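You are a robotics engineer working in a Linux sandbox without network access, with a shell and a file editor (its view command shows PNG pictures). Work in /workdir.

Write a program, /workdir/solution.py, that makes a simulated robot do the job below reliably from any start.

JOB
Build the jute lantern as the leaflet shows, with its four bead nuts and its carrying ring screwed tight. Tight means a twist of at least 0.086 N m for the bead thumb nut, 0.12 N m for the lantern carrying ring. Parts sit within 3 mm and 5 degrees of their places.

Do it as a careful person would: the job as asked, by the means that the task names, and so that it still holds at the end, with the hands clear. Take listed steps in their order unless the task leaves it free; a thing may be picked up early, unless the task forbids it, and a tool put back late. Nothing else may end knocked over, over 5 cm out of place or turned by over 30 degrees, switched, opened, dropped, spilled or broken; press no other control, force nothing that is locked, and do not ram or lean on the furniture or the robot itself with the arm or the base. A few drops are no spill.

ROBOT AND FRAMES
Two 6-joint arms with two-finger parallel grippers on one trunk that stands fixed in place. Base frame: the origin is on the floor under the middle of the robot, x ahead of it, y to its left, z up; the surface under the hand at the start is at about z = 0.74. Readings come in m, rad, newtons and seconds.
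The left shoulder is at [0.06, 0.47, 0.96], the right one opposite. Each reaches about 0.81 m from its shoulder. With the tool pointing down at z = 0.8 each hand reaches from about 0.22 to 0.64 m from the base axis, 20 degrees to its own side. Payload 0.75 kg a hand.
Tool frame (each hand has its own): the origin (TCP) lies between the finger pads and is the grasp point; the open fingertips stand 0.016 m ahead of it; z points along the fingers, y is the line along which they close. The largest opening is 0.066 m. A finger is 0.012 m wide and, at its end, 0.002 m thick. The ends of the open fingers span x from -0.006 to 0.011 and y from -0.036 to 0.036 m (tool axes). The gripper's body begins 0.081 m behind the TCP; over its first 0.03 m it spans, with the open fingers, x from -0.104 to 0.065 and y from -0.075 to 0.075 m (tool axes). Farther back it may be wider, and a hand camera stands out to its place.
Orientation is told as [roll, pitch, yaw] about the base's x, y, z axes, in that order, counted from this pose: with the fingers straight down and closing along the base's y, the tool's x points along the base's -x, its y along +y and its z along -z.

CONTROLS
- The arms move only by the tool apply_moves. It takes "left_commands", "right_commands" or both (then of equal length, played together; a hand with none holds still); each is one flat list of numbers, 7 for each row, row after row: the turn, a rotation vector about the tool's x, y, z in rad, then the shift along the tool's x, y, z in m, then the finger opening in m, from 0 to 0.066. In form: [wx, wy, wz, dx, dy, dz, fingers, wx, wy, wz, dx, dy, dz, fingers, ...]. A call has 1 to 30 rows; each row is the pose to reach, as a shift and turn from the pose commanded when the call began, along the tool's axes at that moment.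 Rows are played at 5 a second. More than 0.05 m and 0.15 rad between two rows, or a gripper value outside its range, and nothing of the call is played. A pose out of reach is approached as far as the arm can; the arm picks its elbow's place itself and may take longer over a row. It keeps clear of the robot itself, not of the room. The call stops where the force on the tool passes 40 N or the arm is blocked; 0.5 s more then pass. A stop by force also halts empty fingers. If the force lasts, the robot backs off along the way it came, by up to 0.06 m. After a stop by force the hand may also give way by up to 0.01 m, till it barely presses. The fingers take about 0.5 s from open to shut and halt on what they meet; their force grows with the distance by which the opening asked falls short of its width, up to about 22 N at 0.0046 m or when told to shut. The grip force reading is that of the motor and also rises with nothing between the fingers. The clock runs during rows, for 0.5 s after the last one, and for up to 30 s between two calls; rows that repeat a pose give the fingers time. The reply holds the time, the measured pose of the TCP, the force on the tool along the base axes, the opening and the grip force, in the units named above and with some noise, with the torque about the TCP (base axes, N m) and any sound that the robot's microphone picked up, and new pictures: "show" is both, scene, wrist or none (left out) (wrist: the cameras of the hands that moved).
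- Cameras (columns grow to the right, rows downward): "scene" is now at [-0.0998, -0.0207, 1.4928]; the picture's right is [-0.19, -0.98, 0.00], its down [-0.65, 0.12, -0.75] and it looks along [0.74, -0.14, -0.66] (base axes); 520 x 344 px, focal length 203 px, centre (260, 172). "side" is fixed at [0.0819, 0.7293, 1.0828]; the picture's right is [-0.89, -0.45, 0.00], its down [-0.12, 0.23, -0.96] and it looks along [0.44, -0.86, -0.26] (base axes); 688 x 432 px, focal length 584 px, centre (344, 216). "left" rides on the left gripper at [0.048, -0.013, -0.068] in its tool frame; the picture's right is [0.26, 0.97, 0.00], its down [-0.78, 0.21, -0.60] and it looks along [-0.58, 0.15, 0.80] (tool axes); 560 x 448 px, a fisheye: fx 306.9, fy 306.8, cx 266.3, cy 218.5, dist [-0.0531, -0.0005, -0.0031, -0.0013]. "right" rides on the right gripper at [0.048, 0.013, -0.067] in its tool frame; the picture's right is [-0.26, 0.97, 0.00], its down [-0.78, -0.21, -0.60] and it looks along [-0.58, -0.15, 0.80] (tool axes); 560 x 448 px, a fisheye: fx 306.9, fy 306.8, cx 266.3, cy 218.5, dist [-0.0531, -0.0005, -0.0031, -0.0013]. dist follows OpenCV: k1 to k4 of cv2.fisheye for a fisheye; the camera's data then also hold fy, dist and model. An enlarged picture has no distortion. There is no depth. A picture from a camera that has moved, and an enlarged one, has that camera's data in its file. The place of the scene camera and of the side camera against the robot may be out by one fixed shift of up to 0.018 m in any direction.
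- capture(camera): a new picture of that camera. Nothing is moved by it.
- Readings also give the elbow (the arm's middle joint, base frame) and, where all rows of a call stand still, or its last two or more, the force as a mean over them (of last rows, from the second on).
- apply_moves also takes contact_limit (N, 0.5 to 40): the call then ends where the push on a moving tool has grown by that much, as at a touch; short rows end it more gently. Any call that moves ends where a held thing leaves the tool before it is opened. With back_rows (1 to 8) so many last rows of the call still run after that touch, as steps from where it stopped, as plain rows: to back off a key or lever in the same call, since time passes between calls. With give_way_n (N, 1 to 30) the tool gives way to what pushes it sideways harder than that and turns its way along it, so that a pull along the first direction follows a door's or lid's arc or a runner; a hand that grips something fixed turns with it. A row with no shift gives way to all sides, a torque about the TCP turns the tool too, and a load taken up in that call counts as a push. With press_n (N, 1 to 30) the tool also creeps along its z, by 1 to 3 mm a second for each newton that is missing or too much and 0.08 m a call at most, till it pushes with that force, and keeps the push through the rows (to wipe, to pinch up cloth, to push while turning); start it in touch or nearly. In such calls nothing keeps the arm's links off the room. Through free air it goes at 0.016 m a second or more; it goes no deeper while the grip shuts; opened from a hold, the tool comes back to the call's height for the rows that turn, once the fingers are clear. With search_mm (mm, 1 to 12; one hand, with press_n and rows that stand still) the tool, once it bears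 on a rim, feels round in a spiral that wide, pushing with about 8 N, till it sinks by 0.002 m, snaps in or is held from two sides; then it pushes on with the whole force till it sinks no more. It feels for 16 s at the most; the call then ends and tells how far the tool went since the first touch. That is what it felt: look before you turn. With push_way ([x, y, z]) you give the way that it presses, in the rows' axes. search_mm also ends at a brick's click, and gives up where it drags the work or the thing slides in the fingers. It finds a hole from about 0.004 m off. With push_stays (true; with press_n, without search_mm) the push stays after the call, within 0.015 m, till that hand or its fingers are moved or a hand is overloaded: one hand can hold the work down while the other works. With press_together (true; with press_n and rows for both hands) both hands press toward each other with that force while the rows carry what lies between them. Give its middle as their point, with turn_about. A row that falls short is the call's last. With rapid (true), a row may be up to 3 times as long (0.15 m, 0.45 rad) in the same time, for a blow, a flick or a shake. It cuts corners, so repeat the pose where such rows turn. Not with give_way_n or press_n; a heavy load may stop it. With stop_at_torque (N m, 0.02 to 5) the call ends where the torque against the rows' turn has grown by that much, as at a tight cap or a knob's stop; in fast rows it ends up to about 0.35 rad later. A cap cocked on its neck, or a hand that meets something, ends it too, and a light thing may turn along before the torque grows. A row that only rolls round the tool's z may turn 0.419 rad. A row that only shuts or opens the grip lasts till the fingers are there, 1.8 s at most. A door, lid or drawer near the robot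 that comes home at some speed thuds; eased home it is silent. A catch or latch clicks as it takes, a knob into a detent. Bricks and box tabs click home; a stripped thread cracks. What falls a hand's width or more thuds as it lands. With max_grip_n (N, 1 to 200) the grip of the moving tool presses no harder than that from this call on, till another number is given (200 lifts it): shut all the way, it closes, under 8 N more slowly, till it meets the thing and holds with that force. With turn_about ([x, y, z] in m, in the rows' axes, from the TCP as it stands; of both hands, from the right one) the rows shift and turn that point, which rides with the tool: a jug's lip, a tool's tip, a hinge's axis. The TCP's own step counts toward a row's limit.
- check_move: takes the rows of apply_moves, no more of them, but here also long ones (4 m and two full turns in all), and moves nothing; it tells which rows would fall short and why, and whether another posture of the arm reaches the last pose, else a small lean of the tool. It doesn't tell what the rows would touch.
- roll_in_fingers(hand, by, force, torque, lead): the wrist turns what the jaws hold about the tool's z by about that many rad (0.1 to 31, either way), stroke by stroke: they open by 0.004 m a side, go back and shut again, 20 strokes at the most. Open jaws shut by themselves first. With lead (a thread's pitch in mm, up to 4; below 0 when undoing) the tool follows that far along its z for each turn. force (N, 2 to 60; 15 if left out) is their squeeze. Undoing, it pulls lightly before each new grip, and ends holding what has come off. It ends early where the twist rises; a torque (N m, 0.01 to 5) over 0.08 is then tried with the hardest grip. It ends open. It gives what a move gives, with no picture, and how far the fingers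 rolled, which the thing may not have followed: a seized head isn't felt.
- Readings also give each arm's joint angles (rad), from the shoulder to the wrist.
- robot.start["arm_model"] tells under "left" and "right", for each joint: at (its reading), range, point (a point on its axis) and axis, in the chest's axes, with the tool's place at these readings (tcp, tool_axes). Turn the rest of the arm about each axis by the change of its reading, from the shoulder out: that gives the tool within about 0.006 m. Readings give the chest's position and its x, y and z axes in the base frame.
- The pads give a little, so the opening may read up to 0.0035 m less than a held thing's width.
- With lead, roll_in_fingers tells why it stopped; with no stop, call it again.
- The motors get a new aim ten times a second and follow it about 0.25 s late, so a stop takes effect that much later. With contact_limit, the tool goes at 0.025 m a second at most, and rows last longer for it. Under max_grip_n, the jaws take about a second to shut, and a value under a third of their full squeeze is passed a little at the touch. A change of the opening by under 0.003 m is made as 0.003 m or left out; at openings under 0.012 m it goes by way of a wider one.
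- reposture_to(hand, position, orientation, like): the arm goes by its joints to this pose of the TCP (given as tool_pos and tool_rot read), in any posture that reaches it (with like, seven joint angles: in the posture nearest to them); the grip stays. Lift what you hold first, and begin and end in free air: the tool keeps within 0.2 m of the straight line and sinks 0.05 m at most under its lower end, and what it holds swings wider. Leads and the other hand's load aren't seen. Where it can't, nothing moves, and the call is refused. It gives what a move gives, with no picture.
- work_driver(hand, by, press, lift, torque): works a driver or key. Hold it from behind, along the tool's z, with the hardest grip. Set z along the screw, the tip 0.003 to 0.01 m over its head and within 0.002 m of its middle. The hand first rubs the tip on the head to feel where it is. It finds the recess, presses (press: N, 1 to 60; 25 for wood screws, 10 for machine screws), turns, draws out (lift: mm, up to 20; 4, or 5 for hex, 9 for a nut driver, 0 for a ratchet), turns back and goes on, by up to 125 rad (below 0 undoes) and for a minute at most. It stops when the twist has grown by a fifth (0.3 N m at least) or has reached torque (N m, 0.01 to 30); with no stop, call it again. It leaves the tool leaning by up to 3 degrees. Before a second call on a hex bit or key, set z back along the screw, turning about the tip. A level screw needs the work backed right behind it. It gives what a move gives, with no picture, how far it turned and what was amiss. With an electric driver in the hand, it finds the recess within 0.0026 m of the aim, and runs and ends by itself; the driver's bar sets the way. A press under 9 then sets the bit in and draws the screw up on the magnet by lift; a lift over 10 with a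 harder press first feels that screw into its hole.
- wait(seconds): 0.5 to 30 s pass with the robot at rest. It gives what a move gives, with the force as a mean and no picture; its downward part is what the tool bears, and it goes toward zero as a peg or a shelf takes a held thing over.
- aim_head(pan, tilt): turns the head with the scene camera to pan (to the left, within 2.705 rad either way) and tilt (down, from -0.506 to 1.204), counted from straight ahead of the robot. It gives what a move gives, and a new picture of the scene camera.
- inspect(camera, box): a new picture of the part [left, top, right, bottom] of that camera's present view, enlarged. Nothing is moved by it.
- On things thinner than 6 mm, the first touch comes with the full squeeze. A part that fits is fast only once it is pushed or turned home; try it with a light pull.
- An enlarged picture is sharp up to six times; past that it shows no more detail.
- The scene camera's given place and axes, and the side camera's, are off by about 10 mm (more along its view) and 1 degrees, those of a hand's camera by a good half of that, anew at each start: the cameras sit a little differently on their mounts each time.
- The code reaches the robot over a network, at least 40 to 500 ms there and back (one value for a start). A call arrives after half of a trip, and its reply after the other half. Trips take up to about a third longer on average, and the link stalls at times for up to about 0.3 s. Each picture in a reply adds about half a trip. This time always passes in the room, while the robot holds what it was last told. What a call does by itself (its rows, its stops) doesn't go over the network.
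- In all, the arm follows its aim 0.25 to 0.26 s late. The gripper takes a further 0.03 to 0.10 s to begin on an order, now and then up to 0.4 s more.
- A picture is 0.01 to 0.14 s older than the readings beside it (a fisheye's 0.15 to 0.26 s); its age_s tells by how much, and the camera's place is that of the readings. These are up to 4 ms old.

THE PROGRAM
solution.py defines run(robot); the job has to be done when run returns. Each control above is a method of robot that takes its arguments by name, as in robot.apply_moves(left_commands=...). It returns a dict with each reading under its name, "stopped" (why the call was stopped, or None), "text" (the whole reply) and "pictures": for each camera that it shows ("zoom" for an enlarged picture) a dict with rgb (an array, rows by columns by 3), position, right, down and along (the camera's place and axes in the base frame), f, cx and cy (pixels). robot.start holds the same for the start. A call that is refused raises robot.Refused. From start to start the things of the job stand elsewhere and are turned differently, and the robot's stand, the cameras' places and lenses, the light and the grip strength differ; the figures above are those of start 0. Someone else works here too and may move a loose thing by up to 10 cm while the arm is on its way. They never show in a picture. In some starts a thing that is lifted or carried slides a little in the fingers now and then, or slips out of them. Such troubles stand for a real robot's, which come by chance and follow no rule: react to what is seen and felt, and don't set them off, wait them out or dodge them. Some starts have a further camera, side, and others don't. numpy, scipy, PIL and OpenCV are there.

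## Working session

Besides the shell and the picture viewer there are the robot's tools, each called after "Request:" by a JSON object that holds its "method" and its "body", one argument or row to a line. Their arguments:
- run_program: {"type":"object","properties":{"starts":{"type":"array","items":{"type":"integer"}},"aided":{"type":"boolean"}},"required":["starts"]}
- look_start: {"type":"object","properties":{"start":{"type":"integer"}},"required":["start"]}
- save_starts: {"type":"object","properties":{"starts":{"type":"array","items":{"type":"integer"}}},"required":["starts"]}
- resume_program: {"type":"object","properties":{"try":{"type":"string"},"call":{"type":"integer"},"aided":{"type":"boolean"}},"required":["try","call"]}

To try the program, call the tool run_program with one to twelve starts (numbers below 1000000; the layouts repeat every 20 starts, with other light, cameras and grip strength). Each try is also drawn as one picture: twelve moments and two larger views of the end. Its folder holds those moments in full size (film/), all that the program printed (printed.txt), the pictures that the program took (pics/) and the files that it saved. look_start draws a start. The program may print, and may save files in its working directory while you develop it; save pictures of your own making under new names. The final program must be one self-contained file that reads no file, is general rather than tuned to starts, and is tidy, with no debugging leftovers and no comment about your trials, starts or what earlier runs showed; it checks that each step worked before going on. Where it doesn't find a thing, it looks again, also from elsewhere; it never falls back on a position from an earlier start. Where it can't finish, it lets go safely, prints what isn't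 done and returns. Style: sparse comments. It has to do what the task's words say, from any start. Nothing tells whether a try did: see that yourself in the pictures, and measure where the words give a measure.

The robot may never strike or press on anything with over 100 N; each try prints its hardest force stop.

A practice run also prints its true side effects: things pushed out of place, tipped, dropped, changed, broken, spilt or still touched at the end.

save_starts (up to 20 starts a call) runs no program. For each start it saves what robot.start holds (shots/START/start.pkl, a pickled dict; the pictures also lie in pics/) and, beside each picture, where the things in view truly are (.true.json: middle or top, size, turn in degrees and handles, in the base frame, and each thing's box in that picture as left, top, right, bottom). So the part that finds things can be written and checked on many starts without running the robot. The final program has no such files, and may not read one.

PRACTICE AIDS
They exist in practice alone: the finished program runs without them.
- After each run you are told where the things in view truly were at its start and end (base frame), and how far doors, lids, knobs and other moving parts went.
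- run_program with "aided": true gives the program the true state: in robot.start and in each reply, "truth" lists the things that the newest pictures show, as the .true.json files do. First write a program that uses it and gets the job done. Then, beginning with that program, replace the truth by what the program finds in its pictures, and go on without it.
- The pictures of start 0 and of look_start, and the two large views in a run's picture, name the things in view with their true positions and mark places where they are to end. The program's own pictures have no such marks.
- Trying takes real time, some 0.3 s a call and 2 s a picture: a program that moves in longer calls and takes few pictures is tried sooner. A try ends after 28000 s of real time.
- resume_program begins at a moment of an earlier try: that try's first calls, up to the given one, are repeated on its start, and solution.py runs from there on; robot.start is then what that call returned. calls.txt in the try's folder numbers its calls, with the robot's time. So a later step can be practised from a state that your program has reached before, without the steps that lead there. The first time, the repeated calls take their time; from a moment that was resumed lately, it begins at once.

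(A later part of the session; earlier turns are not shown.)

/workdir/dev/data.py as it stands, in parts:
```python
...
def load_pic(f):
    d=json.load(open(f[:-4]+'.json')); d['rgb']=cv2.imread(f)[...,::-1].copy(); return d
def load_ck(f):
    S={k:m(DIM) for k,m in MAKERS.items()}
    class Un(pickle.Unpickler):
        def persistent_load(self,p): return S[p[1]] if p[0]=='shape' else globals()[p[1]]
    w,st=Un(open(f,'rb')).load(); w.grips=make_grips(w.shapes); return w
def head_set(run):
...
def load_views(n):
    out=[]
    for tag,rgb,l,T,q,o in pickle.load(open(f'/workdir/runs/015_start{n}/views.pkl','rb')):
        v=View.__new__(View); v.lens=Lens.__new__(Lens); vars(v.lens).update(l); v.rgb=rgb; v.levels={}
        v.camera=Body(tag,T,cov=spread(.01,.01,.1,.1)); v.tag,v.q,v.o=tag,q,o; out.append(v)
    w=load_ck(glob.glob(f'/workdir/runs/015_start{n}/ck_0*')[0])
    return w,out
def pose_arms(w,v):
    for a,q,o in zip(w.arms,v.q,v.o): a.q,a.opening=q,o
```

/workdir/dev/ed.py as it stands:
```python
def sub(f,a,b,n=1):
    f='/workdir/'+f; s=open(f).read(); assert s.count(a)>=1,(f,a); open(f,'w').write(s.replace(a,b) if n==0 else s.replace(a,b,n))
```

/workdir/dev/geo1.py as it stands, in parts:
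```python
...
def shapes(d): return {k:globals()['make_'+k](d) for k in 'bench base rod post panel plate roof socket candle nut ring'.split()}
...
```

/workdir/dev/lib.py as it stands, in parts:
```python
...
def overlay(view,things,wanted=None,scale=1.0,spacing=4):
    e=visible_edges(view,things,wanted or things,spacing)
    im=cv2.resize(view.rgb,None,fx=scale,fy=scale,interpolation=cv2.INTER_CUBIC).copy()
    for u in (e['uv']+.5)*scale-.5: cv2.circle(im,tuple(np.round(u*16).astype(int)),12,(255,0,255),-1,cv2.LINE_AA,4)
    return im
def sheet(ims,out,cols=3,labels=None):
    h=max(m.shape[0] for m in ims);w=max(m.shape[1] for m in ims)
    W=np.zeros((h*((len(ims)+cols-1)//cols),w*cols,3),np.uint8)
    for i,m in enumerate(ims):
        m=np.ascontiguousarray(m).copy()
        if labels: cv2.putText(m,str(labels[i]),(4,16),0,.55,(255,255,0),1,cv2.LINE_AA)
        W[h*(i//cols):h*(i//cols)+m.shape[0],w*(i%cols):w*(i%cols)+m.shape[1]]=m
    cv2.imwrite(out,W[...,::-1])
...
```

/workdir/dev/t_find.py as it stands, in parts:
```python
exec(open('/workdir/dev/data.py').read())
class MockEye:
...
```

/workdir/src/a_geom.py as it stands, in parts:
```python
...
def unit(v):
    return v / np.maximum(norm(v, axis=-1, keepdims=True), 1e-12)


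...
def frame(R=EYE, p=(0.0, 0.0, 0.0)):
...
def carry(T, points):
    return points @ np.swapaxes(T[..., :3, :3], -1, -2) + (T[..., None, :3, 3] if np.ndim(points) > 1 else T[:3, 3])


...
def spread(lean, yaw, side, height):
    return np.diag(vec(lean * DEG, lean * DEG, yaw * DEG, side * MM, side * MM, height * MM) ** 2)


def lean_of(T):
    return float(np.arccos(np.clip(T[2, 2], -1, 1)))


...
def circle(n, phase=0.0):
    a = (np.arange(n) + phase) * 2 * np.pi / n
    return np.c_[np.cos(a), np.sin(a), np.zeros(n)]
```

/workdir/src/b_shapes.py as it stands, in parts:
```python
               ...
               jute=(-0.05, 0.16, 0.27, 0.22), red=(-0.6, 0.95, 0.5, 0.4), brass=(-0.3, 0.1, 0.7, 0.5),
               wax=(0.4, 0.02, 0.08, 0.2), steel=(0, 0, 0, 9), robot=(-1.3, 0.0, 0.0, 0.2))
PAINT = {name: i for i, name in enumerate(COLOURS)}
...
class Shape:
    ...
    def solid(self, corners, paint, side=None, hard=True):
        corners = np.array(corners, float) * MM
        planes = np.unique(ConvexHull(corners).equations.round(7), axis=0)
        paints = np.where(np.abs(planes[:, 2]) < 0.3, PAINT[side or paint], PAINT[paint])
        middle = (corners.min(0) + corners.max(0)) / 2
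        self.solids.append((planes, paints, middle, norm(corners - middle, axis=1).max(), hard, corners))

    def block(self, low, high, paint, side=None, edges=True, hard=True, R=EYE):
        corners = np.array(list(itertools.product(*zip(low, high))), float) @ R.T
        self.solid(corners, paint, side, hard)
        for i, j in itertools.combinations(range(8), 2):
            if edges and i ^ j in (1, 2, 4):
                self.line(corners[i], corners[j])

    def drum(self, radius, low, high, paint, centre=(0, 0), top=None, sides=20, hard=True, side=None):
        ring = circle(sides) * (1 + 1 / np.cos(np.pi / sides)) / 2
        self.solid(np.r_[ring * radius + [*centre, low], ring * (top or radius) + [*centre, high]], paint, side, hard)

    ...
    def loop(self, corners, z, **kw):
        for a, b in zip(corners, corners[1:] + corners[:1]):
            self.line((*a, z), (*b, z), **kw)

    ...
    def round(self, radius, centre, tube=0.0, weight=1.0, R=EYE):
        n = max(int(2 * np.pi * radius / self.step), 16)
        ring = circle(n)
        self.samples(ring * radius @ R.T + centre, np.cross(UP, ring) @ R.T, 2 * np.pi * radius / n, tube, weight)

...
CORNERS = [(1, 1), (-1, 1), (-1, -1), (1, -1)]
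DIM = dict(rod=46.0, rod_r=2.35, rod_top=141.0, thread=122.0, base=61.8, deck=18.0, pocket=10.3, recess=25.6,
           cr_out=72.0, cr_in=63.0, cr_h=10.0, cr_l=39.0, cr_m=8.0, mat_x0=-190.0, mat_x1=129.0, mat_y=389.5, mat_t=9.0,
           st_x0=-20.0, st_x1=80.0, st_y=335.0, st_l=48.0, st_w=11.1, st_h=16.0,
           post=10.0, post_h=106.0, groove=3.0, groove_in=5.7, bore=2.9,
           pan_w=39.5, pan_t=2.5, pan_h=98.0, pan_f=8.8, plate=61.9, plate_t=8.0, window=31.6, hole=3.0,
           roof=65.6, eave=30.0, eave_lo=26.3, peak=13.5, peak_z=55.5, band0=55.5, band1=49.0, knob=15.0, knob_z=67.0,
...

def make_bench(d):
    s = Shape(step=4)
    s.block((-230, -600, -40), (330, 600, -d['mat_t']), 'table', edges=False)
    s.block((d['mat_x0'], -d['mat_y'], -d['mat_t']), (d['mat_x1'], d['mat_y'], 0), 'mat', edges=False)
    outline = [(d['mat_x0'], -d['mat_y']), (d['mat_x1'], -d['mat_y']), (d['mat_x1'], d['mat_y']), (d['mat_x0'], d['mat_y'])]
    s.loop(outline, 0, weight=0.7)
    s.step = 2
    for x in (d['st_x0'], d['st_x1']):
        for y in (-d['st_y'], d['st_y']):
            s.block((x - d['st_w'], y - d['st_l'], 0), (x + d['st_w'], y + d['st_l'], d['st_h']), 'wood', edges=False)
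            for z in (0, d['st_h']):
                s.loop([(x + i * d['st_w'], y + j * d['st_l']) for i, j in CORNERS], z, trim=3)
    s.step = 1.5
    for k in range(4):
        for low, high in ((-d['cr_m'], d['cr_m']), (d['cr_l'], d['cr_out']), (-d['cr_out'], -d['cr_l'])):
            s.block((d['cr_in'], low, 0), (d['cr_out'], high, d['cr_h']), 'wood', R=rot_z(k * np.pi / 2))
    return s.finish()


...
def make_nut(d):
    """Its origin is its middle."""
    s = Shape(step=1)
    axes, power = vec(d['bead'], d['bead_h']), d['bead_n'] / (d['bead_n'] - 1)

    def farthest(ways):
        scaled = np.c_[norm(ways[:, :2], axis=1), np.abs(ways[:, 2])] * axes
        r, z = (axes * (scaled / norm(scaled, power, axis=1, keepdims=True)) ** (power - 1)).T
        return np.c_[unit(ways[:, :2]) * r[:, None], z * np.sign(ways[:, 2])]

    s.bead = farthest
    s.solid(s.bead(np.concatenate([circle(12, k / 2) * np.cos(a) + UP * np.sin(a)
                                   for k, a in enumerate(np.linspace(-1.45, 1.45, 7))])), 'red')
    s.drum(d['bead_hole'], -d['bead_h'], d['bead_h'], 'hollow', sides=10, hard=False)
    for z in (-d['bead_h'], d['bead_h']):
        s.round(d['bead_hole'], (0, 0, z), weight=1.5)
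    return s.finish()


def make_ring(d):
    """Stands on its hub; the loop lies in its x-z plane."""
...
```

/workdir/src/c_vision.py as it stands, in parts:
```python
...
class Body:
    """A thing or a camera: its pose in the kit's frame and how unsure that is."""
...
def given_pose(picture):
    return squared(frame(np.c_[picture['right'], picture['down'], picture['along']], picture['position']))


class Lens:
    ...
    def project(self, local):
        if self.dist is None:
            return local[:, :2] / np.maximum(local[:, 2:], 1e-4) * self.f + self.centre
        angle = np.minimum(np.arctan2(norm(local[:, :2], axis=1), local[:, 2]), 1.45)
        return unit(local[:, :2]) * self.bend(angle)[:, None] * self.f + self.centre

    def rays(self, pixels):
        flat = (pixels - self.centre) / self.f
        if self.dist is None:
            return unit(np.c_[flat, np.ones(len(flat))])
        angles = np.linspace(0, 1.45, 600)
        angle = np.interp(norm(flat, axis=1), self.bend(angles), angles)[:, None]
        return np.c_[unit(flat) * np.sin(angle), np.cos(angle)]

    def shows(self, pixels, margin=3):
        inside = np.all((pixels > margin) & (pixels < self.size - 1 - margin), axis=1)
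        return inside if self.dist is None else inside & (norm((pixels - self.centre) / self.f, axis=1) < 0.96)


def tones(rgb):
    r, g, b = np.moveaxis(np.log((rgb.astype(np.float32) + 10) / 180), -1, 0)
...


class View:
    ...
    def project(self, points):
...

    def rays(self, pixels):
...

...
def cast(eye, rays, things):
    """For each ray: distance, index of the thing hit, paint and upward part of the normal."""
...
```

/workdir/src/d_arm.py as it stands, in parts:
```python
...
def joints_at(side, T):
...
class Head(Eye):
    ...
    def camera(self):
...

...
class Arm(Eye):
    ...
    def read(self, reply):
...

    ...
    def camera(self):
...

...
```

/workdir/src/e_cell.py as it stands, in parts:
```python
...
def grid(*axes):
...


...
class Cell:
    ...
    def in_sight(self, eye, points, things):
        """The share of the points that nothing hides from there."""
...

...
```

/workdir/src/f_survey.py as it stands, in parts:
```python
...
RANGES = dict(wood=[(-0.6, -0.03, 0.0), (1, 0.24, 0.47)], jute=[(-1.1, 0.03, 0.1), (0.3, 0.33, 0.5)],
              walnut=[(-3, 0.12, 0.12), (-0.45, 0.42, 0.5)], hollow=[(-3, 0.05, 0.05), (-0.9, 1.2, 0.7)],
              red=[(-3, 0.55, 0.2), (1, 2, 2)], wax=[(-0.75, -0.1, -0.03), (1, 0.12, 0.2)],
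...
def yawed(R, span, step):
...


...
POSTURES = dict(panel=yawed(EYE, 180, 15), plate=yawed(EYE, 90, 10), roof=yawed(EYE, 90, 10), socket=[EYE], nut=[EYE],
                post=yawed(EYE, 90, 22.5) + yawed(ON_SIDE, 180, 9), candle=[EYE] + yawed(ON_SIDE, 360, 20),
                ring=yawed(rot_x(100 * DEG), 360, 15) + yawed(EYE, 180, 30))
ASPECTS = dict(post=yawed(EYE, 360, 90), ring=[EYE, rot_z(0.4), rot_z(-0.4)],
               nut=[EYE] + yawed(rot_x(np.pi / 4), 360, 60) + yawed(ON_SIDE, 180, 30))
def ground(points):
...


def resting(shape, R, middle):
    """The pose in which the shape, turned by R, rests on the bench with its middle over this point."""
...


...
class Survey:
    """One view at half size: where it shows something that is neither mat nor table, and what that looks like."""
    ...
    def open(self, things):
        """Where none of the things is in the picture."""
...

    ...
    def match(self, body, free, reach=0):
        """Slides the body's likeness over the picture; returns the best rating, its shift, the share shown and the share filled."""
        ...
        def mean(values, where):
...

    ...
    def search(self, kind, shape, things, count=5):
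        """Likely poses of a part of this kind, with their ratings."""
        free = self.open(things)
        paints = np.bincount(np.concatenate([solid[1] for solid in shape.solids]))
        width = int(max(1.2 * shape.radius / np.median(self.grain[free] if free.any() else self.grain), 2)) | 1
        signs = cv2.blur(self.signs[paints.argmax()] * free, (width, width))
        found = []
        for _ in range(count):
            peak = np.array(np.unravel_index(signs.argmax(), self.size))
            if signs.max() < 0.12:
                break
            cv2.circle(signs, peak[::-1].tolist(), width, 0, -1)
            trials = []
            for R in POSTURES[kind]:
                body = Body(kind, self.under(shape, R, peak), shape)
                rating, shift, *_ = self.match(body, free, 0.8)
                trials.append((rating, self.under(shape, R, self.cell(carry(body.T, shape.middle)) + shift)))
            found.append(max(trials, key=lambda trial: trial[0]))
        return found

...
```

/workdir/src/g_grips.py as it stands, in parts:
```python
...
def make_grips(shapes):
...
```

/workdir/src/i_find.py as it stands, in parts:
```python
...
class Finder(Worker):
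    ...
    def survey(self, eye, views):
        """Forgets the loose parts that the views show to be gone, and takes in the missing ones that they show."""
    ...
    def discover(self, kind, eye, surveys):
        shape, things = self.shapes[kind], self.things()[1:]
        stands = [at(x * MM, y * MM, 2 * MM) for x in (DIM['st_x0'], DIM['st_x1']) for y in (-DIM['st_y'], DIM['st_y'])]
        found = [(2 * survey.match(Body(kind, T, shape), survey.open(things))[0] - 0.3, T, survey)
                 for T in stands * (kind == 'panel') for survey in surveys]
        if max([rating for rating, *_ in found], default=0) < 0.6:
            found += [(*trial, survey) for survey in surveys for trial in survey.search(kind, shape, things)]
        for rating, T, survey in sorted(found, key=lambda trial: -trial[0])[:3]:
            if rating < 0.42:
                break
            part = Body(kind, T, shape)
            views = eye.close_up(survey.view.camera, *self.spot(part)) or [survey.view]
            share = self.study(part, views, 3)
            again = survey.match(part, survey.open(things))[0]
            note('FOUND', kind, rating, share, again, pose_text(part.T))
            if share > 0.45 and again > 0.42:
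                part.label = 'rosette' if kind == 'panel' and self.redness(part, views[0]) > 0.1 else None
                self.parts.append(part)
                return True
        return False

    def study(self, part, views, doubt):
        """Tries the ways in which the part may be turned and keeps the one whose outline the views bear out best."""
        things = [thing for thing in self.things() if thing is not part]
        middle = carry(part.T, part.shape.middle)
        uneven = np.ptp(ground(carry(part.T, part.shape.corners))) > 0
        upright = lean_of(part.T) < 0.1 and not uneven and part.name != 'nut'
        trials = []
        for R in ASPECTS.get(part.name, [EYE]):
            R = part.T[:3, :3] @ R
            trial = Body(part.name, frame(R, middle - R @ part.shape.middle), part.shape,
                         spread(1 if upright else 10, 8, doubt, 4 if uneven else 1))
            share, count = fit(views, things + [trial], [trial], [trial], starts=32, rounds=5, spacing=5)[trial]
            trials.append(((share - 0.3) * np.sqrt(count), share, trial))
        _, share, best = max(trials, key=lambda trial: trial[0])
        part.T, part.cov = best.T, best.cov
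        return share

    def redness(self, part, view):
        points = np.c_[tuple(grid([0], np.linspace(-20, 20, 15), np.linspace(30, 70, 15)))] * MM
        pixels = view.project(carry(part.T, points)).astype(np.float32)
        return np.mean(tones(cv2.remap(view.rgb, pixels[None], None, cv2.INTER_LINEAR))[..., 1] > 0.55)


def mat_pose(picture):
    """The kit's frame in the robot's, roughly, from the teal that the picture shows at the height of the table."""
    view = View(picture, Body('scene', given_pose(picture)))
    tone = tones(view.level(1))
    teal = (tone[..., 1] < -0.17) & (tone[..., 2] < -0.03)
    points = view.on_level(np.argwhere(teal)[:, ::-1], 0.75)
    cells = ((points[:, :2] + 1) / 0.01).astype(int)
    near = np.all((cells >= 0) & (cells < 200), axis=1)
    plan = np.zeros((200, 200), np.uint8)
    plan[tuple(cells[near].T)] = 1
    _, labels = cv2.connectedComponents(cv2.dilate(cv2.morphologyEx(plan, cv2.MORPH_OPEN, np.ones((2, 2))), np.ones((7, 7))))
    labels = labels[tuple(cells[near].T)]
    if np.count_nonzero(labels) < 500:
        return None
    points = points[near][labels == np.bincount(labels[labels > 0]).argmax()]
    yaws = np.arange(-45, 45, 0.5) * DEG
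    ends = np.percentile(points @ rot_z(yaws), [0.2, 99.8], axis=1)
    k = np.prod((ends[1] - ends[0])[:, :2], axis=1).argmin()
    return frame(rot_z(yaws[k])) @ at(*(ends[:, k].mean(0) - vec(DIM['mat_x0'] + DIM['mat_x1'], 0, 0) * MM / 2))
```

View /tmp/a.jpg

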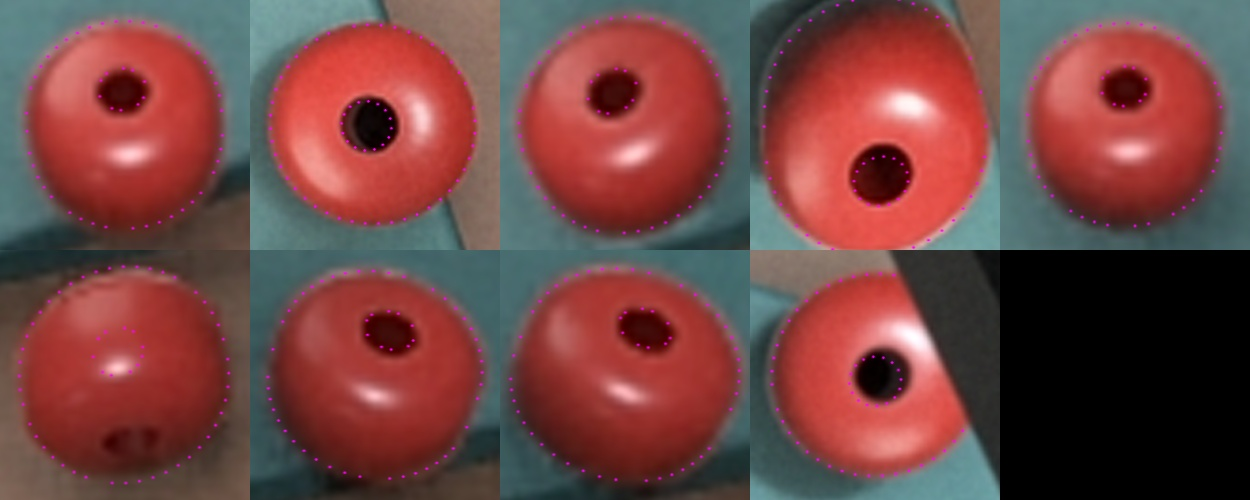

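```bash
cd /workdir && cat > /tmp/e.py <<'EOF'
exec(open('/workdir/dev/ed.py').read())
f='src/f_survey.py'
sub(f,"""        paints = np.bincount(np.concatenate([solid[1] for solid in shape.solids]))
""","""        paints = np.unique(np.concatenate([solid[1] for solid in shape.solids]))
""")
sub(f,"self.signs[paints.argmax()] * free","self.signs[paints].max(0) * free")
sub(f,"hollow=[(-3, 0.05, 0.05), (-0.9, 1.2, 0.7)],","hollow=[(-3, 0.05, 0.05), (-0.6, 0.5, 0.5)],")
sub(f,"post=yawed(EYE, 360, 90)","post=yawed(EYE, 360, 30)")
sub(f,"post=yawed(EYE, 90, 22.5)","post=yawed(EYE, 90, 30)")
f='src/b_shapes.py'
sub(f,"robot=(-1.3, 0.0, 0.0, 0.2))","robot=(-1.3, 0.0, 0.0, 0.2), bore=(-2.0, 0.6, 0.35, 0.7))")
sub(f,"s.drum(d['bead_hole'], -d['bead_h'], d['bead_h'], 'hollow'","s.drum(d['bead_hole'], -d['bead_h'], d['bead_h'], 'bore'")
f='src/i_find.py'
s=open(f).read(); a=s.index("    def study("); b=s.index("    def redness")
s=s[:a]+'''    def study(self, part, views, doubt):
        """Tries the ways in which the part may be turned and keeps the one that the views bear out best."""
        things, shape = [thing for thing in self.things() if thing is not part], part.shape
        middle, ray = carry(part.T, shape.middle), unit(part.p - views[0].camera.p)
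        uneven = np.ptp(ground(carry(part.T, shape.corners))) > 0
        level = lean_of(part.T) < 0.1 and not uneven and part.name != 'nut'
        trials = []
        for aspect in ASPECTS.get(part.name, [EYE]):
            R = part.T[:3, :3] @ aspect
            rise = carry(resting(shape, R, middle) - resting(shape, part.T[:3, :3], middle), shape.middle)[2]
            trial = Body(part.name, frame(R, middle - R @ shape.middle + ray * rise / min(ray[2], -0.3)), shape)
            trial.cov = spread(1 if level else 10, 8, doubt, 0.7)
            trial.cov[3:, 3:] += np.outer(ray, ray) * ((7 if uneven or part.name == 'plate' else 0.5) * MM) ** 2
            share, _ = fit(views, things + [trial], [trial], [trial], starts=32, rounds=5, spacing=4)[trial]
            trials.append((share + 0.5 * np.mean([hollows_shown(view, trial, things) for view in views]), share, trial))
        _, share, best = max(trials, key=lambda trial: trial[0])
        part.T, part.cov = best.T, best.cov
        return share

'''+s[b:]
s=s.replace('''def mat_pose(''','''def hollows_shown(view, part, things):
    """How well the dark spots on the part agree with its holes and grooves (a correlation)."""
    corners = view.project(carry(part.T, part.shape.corners))
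    pixels = np.c_[tuple(grid(*np.linspace(corners.min(0), corners.max(0), 48).T))]
    _, owner, paint, _ = cast(view.camera.p, view.rays(pixels), [part] + things)
    own = (owner == 0) & view.lens.shows(pixels)
    hollow = np.isin(paint[own], [PAINT['hollow'], PAINT['bore']])
    if not 3 < hollow.sum() < len(hollow):
        return 0
    dark = -tones(cv2.remap(view.rgb, pixels[None, own].astype(np.float32), None, cv2.INTER_LINEAR))[0, :, 0]
    return np.corrcoef(hollow, np.maximum(dark, np.median(dark)))[0, 1]


def mat_pose(''')
open(f,'w').write(s)
sub('dev/data.py',"w.grips=make_grips(w.shapes); return w","w.grips=make_grips(w.shapes); return w")
EOF
python3 /tmp/e.py; python3 dev/t_find.py
```

```text
41 10.9s missing ['post', 'ring'] plate[ 37. 191.   6.] d2.8 l0 y0; candle[ -73. -379.   -2.] d3.3 l1 y0; nut[-200.  306.    6.] d2.7 l3 y0 postyaw [180]
    view 0 gone [] new ['post', 'ring'] ring[-141. -378.   11.] lean108
    view 8 gone [] new ['post'] 
    STILL ['post']
45 11.2s missing ['nut'] plate[ 37. 191.   6.] d2.9 l0 y0; candle[  41. -303.   19.] d15.9 l90 y0; ring[ -64. -351.   17.] lean110 postyaw [180, 90, -179, 91]
    STILL ['nut']
46 11.2s missing ['nut'] candle[ 108. -307.   18.] d17.2 l88 y0; ring[-192. -284.   19.] lean97 postyaw [179, 90, -178, 91]
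    view 10 gone [] new ['nut'] 
47 11.2s missing ['socket', 'candle'] ring[-147. -286.   16.] lean101 postyaw [179, 89, 179, 90]
    view 12 gone [] new ['socket'] socket[ 28. 380.  -2.] d2.8 l1 y0
    STILL ['candle']
48 9.4s missing ['candle', 'nut'] plate[ 37. 191.   6.] d3.0 l0 y0; ring[ -79. -403.   18.] lean96 postyaw [180, 90, 93, 92]
    view 4 gone ['ring'] new ['ring'] ring[ -72. -405.   -9.] lean0
    STILL ['candle', 'nut']
49 9.3s missing ['ring'] socket[-93. 398.  -4.] d2.8 l0 y0 postyaw [179, 90, 180, 91]
    STILL ['ring']
51 13.3s missing ['ring'] socket[-84. 369.  -5.] d6.0 l1 y0 postyaw [179, 89, 178, -179]
    view 4 gone [] new ['ring'] ring[ 108. -401.    9.] lean113
53 9.4s missing ['nut'] socket[-104.  389.   -3.] d3.6 l1 y0; ring[ -72. -277.   16.] lean99 postyaw [179, 90, -180, 92]
    view 0 gone [] new ['nut'] 
    STILL ['nut']
54 12.1s missing ['socket', 'ring'] plate[ 37. 191.   6.] d3.2 l0 y0; nut[-198. -287.    1.] d3.3 l3 y0 postyaw [180, 90, 92, 91]
    view 4 gone [] new ['ring'] ring[  39. -361.   17.] lean97
    STILL ['socket']
55 11.3s missing ['candle', 'nut'] plate[ 37. 191.   6.] d3.1 l0 y0; ring[-141. -396.    5.] lean91 postyaw [180, 90, -179, 91]
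    view 0 gone ['ring'] new ['nut', 'ring'] ring[-108. -401.    7.] lean106
    STILL ['candle', 'nut']
```

View /tmp/a.jpg

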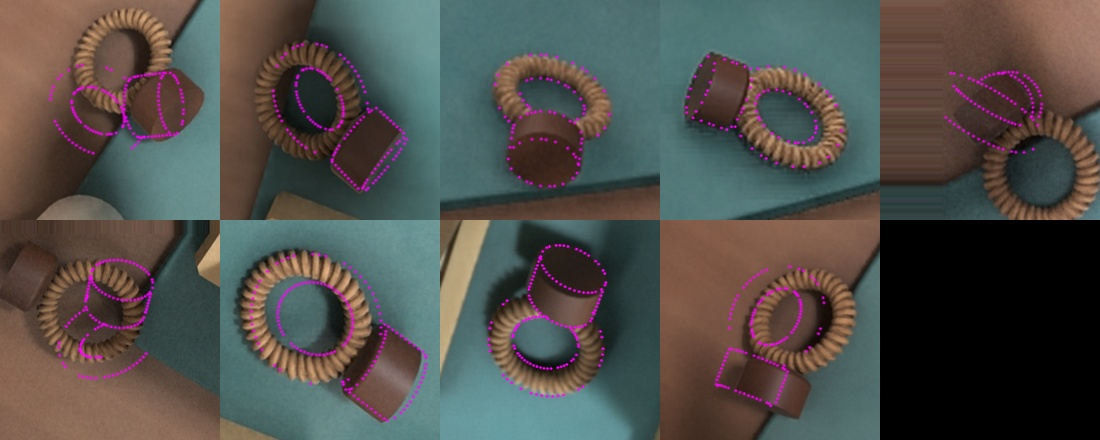

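```bash
cd /workdir && grep -n -E "PLAN plate|grip plate|PLACED plate" runs/014_start20/log.txt | cut -c1-80; sed -n '/PLAN plate/,/PLACED plate/p' runs/014_start20/log.txt | grep -o "look[0-9]*" | tr '\n' ' '
```

```text
144:[628 944s] PLAN plate straight left 0.25 w 30.30
147:[637 968s] grip plate 29.00 30.30 [-0.27 -0.43 -0.12  1.1  -0.84  0.85]
161:[664 1005s] PLACED plate [-0.08  0.38 -0.35  0.17 -0.77  0.2 ]
look103 look104 look105 look106 look107 look108 
```

```bash
cd /workdir && python3 -c "
import cv2
a=cv2.imread('runs/014_start20/looks/105.jpg'); print(a.shape); cv2.imwrite('/tmp/a.jpg',cv2.resize(a,None,fx=.8,fy=.8,interpolation=cv2.INTER_AREA))"
```

```text
(448, 1680, 3)
```

View /tmp/a.jpg

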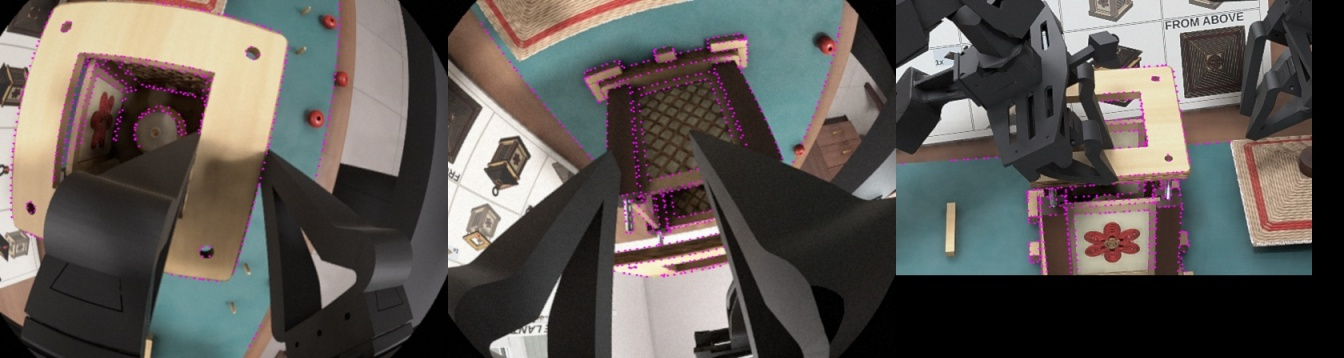

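```bash
cd /workdir && cat >> dev/data.py <<'EOF'
def hand_view(w,f):
    pic=load_pic(f); arm=[a for a in w.arms if f.endswith(a.name+'.png')][0]
    arm.q=joints_at(arm.side,given_pose(pic)@inv(arm.given_mount)); return View(pic,arm.camera()),arm
def ortho(v,x0,x1,y0,y1,z,k=4):
    x,y=np.meshgrid(np.arange(x1,x0,-1/k),np.arange(y1,y0,-1/k),indexing='ij')
    uv=v.project(np.c_[x.ravel(),y.ravel(),0*x.ravel()+z]*MM).reshape(*x.shape,2).astype(np.float32); im=cv2.remap(v.rgb,uv,None,cv2.INTER_CUBIC)
    for a in range(x0+(-x0)%20,x1,20): cv2.putText(im,str(a),(0,int((x1-a)*k)),0,.35,(255,255,0)); im[min(int((x1-a)*k),len(im)-1),::6]=255
    for a in range(y0+(-y0)%20,y1,20): cv2.putText(im,str(a),(int((y1-a)*k),10),0,.35,(255,255,0)); im[::6,min(int((y1-a)*k),im.shape[1]-1)]=255
    return im
EOF
cat > /tmp/t.py <<'EOF'
exec(open('/workdir/dev/data.py').read())
w=load_ck(glob.glob('/workdir/runs/014_start20/ck_11_*')[0]); ims=[]; best=[]
for f in sorted(glob.glob('/workdir/runs/014_start20/pics/*t.png')):
    n=int(os.path.basename(f).split('_')[0])
    if n<640: continue
    v,a=hand_view(w,f)
    for tag,t in(('strip',vec(.035,.19,.008)),('peg',vec(-.13,.167,.005))):
        pts=t+.05*circle(8); 
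        if v.lens.shows(v.project(pts),20).all() and w.in_sight(v.camera.p,pts+UP*.01,w.things()[1:])>.85: best.append((tag,norm(v.camera.p-t),f))
best.sort(); print(best[:3],len(best))
for tag,box,z in(('strip',(-40,110,110,270),8),('peg',(-180,-80,110,230),0)):
  for _,_,f in [b for b in best if b[0]==tag][:2]:
    v,a=hand_view(w,f); fit([v],w.things(),[v.camera],w.landmarks+w.built); print(tag,v.camera.p/MM); ims.append(ortho(v,*box,z,3))
sheet(ims,'/tmp/a.jpg',4)
EOF
python3 /tmp/t.py
```

```text
[('peg', np.float64(0.2992482196275355), '/workdir/runs/014_start20/pics/706_left.png'), ('peg', np.float64(0.31297836133543533), '/workdir/runs/014_start20/pics/702_left.png'), ('peg', np.float64(0.3219235250944026), '/workdir/runs/014_start20/pics/712_left.png')] 3
peg [-25.4   -3.97 227.21]
peg [-26.34  -2.09 246.65]
```

View /tmp/a.jpg

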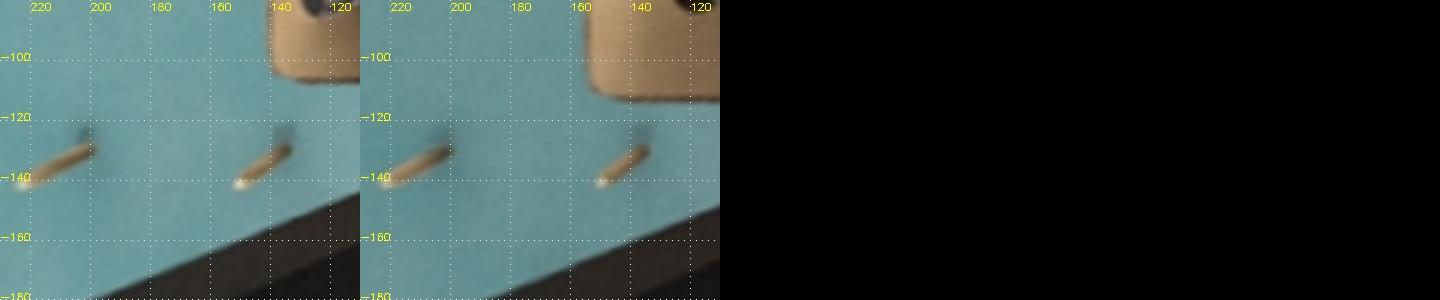

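```bash
cd /workdir && cat > /tmp/t.py <<'EOF'
exec(open('/workdir/dev/data.py').read())
w=load_ck(glob.glob('/workdir/runs/014_start20/ck_11_*')[0]); ims=[]; best=[]
pts=np.c_[tuple(grid([-.01,.035,.08],[.14,.19,.24],[.015]))]
for f in sorted(glob.glob('/workdir/runs/014_start20/pics/*t.png')):
    n=int(os.path.basename(f).split('_')[0])
    if n<640: continue
    v,a=hand_view(w,f); ok=v.lens.shows(v.project(pts),5)
    if ok.any(): best.append((-ok.mean()*w.in_sight(v.camera.p,pts[ok],w.things()[1:]),f))
best.sort()
for _,f in best[:3]:
    v,a=hand_view(w,f); fit([v],w.things(),[v.camera],w.landmarks+w.built); print(v.camera.p/MM); ims.append(ortho(v,-40,110,110,270,8,3))
sheet(ims,'/tmp/a.jpg',4)
EOF
python3 /tmp/t.py
```

```text
[-72.34 250.51 200.07]
[-72.42 250.41 200.09]
[ 11.38 188.07 146.22]
```

View /tmp/a.jpg

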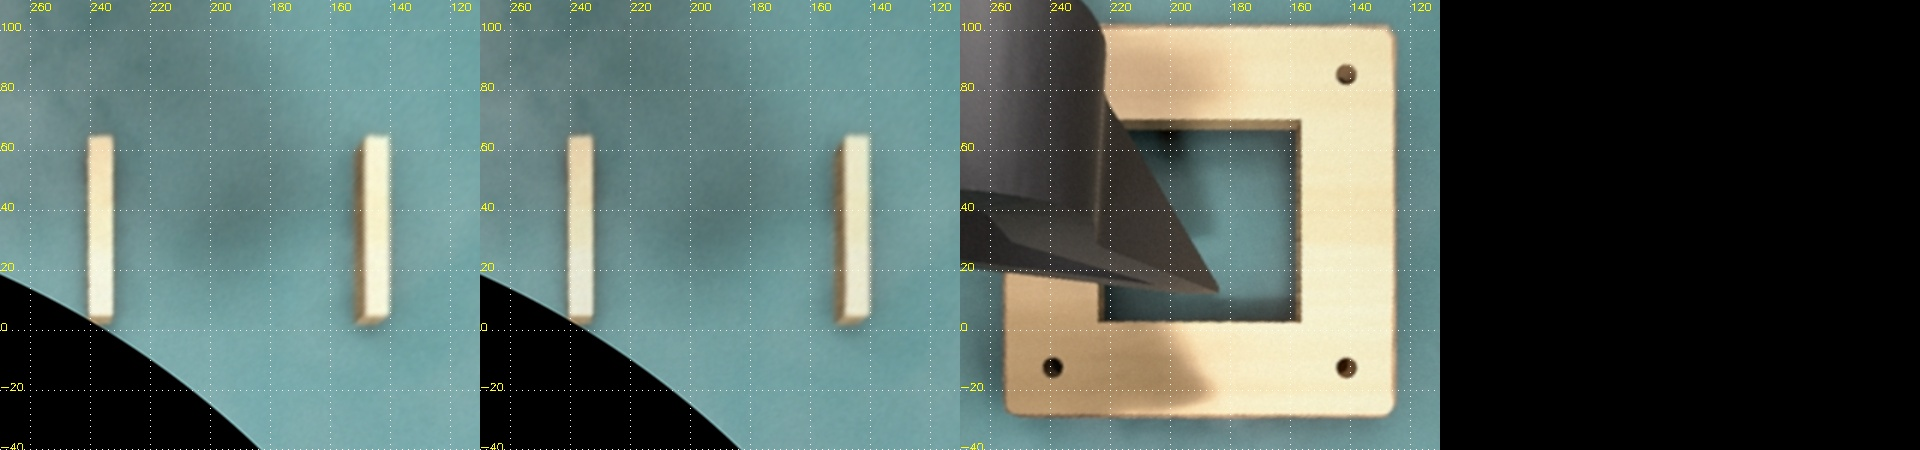

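```bash
cd /workdir && cat > /tmp/e.py <<'EOF'
exec(open('/workdir/dev/ed.py').read())
f='src/b_shapes.py'
sub(f,"""    s.step = 1.5
    for k in range(4):""","""    for x, y, _ in HOLDERS['post']:
        s.drum(2, 0, 23, 'wood', (x, y), sides=6)
    for x, y, z in HOLDERS['plate']:
        for side in (y - 46.5, y + 46.5):
            s.block((x - 30, side - 4, 0), (x + 30, side + 4, z), 'wood', edges=False)
    s.step = 1.5
    for k in range(4):""")
sub(f,"""    for x in (d['st_x0'], d['st_x1']):
        for y in (-d['st_y'], d['st_y']):
            s.block((x - d['st_w'], y - d['st_l'], 0), (x + d['st_w'], y + d['st_l'], d['st_h']), 'wood', edges=False)
            for z in (0, d['st_h']):
                s.loop([(x + i * d['st_w'], y + j * d['st_l']) for i, j in CORNERS], z, trim=3)
""","""    for x, y, _ in HOLDERS['panel']:
        s.block((x - d['st_w'], y - d['st_l'], 0), (x + d['st_w'], y + d['st_l'], d['st_h']), 'wood', edges=False)
        for z in (0, d['st_h']):
            s.loop([(x + i * d['st_w'], y + j * d['st_l']) for i, j in CORNERS], z, trim=3)
""")
sub(f,"st_x0=-20.0, st_x1=80.0, st_y=335.0, ","")
sub(f,"""

def make_bench""","""# The stands, pegs and strips that are fixed to the mat.
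HOLDERS = dict(panel=[(x, y, 2) for x in (-20, 80) for y in (-335, 335)], post=[(-130, y, 0) for y in (-200, -135, 135, 200)],
               plate=[(35, 190, 8)])


def make_bench""")
f='src/i_find.py'
sub(f,"""        stands = [at(x * MM, y * MM, 2 * MM) for x in (DIM['st_x0'], DIM['st_x1']) for y in (-DIM['st_y'], DIM['st_y'])]
        found = [(2 * survey.match(Body(kind, T, shape), survey.open(things))[0] - 0.3, T, survey)
                 for T in stands * (kind == 'panel') for survey in surveys]
        if max([rating for rating, *_ in found], default=0) < 0.6:
""","""        found = [(survey.match(Body(kind, T, shape), survey.open(things))[0], T, survey)
                 for holder in HOLDERS.get(kind, []) for T in [at(*vec(*holder) * MM)] for survey in surveys]
        if max([rating for rating, *_ in found], default=0) < 0.45:
""")
sub(f,"7 if uneven or part.name == 'plate' else 0.5","7 if uneven else 0.5")
EOF
python3 /tmp/e.py
cat > dev/t_ring.py <<'EOF'
exec(open('/workdir/dev/data.py').read())
note=lambda *a:None
sets=[]
for n,p in((46,(-189,-286)),(47,(-145,-288)),(53,(-72,-277)),(54,(39,-361))):
    w,V=load_views(n); t=vec(*p,10)*MM; vs=[]
    for v in V:
        pose_arms(w,v); W=w.things()
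        if v.tag!='half' and v.lens.shows(v.project(t),30)[0] and w.in_sight(v.camera.p,t+.025*circle(8)+UP*.01,W[1:])>.6: vs.append((v,W))
    v,W=max(vs,key=lambda x:(x[0].lens.dist is None)*x[0].lens.f[0]/norm(x[0].camera.p-t)); s=Survey(v,w.bench,W[1:]); r,T=max(s.search('ring',w.shapes['ring'],W[1:]),key=lambda x:x[0])
    sets.append([vs,T]); print(n,[(v.tag,round(v.lens.f[0]/norm(v.camera.p-t)/1e3,1)) for v,_ in vs],r)
def score(d,keep=False):
    S=make_ring(d); tot=0; out=[]
    for s in sets:
        vs,T=s; b=Body('ring',T,S,spread(6,6,2,2)); W=vs[0][1][:-10]
        sh,c=fit([v for v,_ in vs],W+[b],[b],[b],starts=12,rounds=4,spacing=3)[b]; tot+=sh; out.append(b)
        if keep: s[1]=b.T
    return tot/len(sets),out
d=dict(DIM,ring=16.0,ring_t=3.8,ring_z=32.)
for step in(1,.5,.25):
    best=score(d,True)[0]
    for k in('ring_z','ring','ring_t','hub','hub_h'):
        for way in(1,-1):
            while True:
                e=dict(d); e[k]+=way*step*(.5 if k=='ring_t' else 1); s=score(e)[0]
                if s<=best+.001: break
                best,d=s,e
    print(step,round(best,3),{k:d[k] for k in('ring_z','ring','ring_t','hub','hub_h')})
ims=[]
for (vs,_),r in zip(sets,score(d)[1]):
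    print(r.p/MM,lean_of(r.T)/DEG,r.T[2,0]/DEG)
    for v,W in sorted(vs,key=lambda x:-x[0].lens.f[0]/norm(x[0].camera.p-r.p))[:2]:
        u=v.project(carry(r.T,r.shape.middle))[0]; k=300/(2.2*r.shape.radius*v.lens.f[0]/norm(v.camera.p-r.p))
        ims.append(cv2.getRectSubPix(overlay(v,W+[r],[r],scale=k,spacing=2),(300,300),tuple(u*k)))
sheet(ims,'/tmp/a.jpg',4)
EOF
python3 dev/t_ring.py
```

```text
46 [('head', np.float64(1.3)), ('right', np.float64(0.8))] 0.8147383471464372
47 [('head', np.float64(1.2))] 0.765478657429751
53 [('head', np.float64(1.2)), ('right', np.float64(1.2)), ('right', np.float64(2.1)), ('right', np.float64(1.0))] 0.7843455087092812
54 [('right', np.float64(1.3)), ('right', np.float64(2.2))] 0.7741381217521809
1 0.79 {'ring_z': 32.0, 'ring': 16.0, 'ring_t': 3.8, 'hub': 12.0, 'hub_h': 12.0}
0.5 0.79 {'ring_z': 32.0, 'ring': 16.0, 'ring_t': 3.8, 'hub': 12.0, 'hub_h': 12.0}
0.25 0.794 {'ring_z': 32.0, 'ring': 15.75, 'ring_t': 3.8, 'hub': 12.0, 'hub_h': 12.0}
[-187.81 -286.76   13.72] 101.03079254913253 0.27448538986578047
[-145.35 -287.94   13.63] 101.99867961514865 0.4930383743701151
[ -70.62 -277.51   14.38] 101.83837580590613 0.707992220284856
[  38.88 -358.91   13.44] 101.28125872995535 -0.17216428987092472
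```

View /tmp/a.jpg

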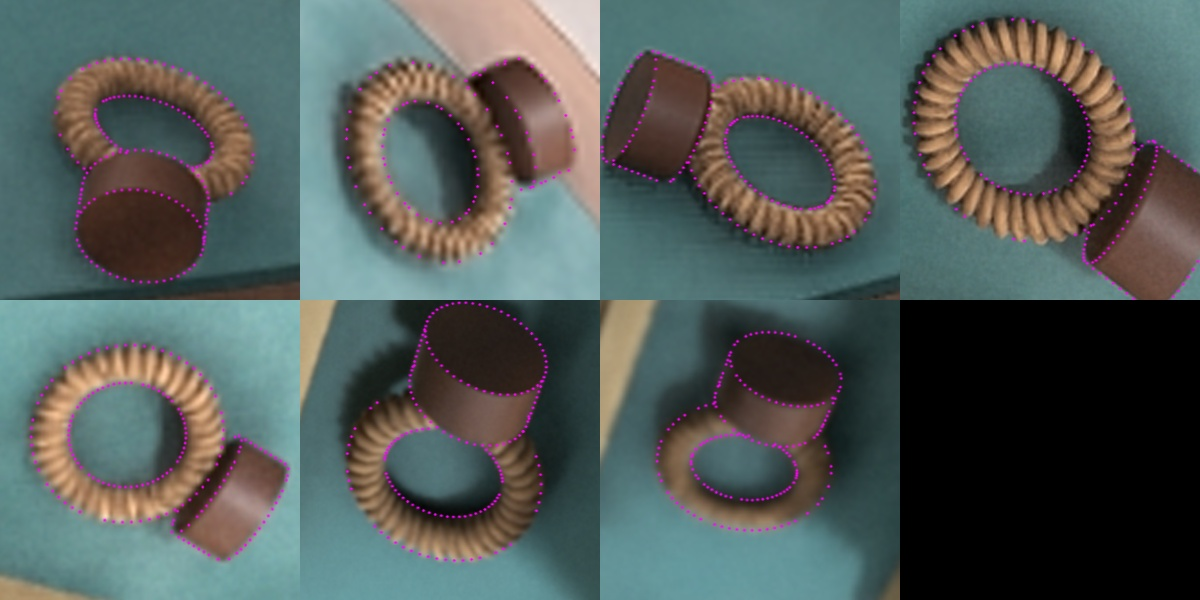

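```bash
cd /workdir && cat > /tmp/t.py <<'EOF'
exec(open('/workdir/dev/data.py').read())
ims=[]
for n in (41,45,46,47,48,55,51,54):
    w,V=load_views(n); a,b=[v for v in V if v.tag=='half']
    ims.append(np.hstack([ortho(b,100,260,0,380,-9,1),ortho(a,100,260,-380,0,-9,1)]))
sheet(ims,'/tmp/a.jpg',2,[41,45,46,47,48,55,51,54])
EOF
python3 /tmp/t.py
```

```text
(no output)
```

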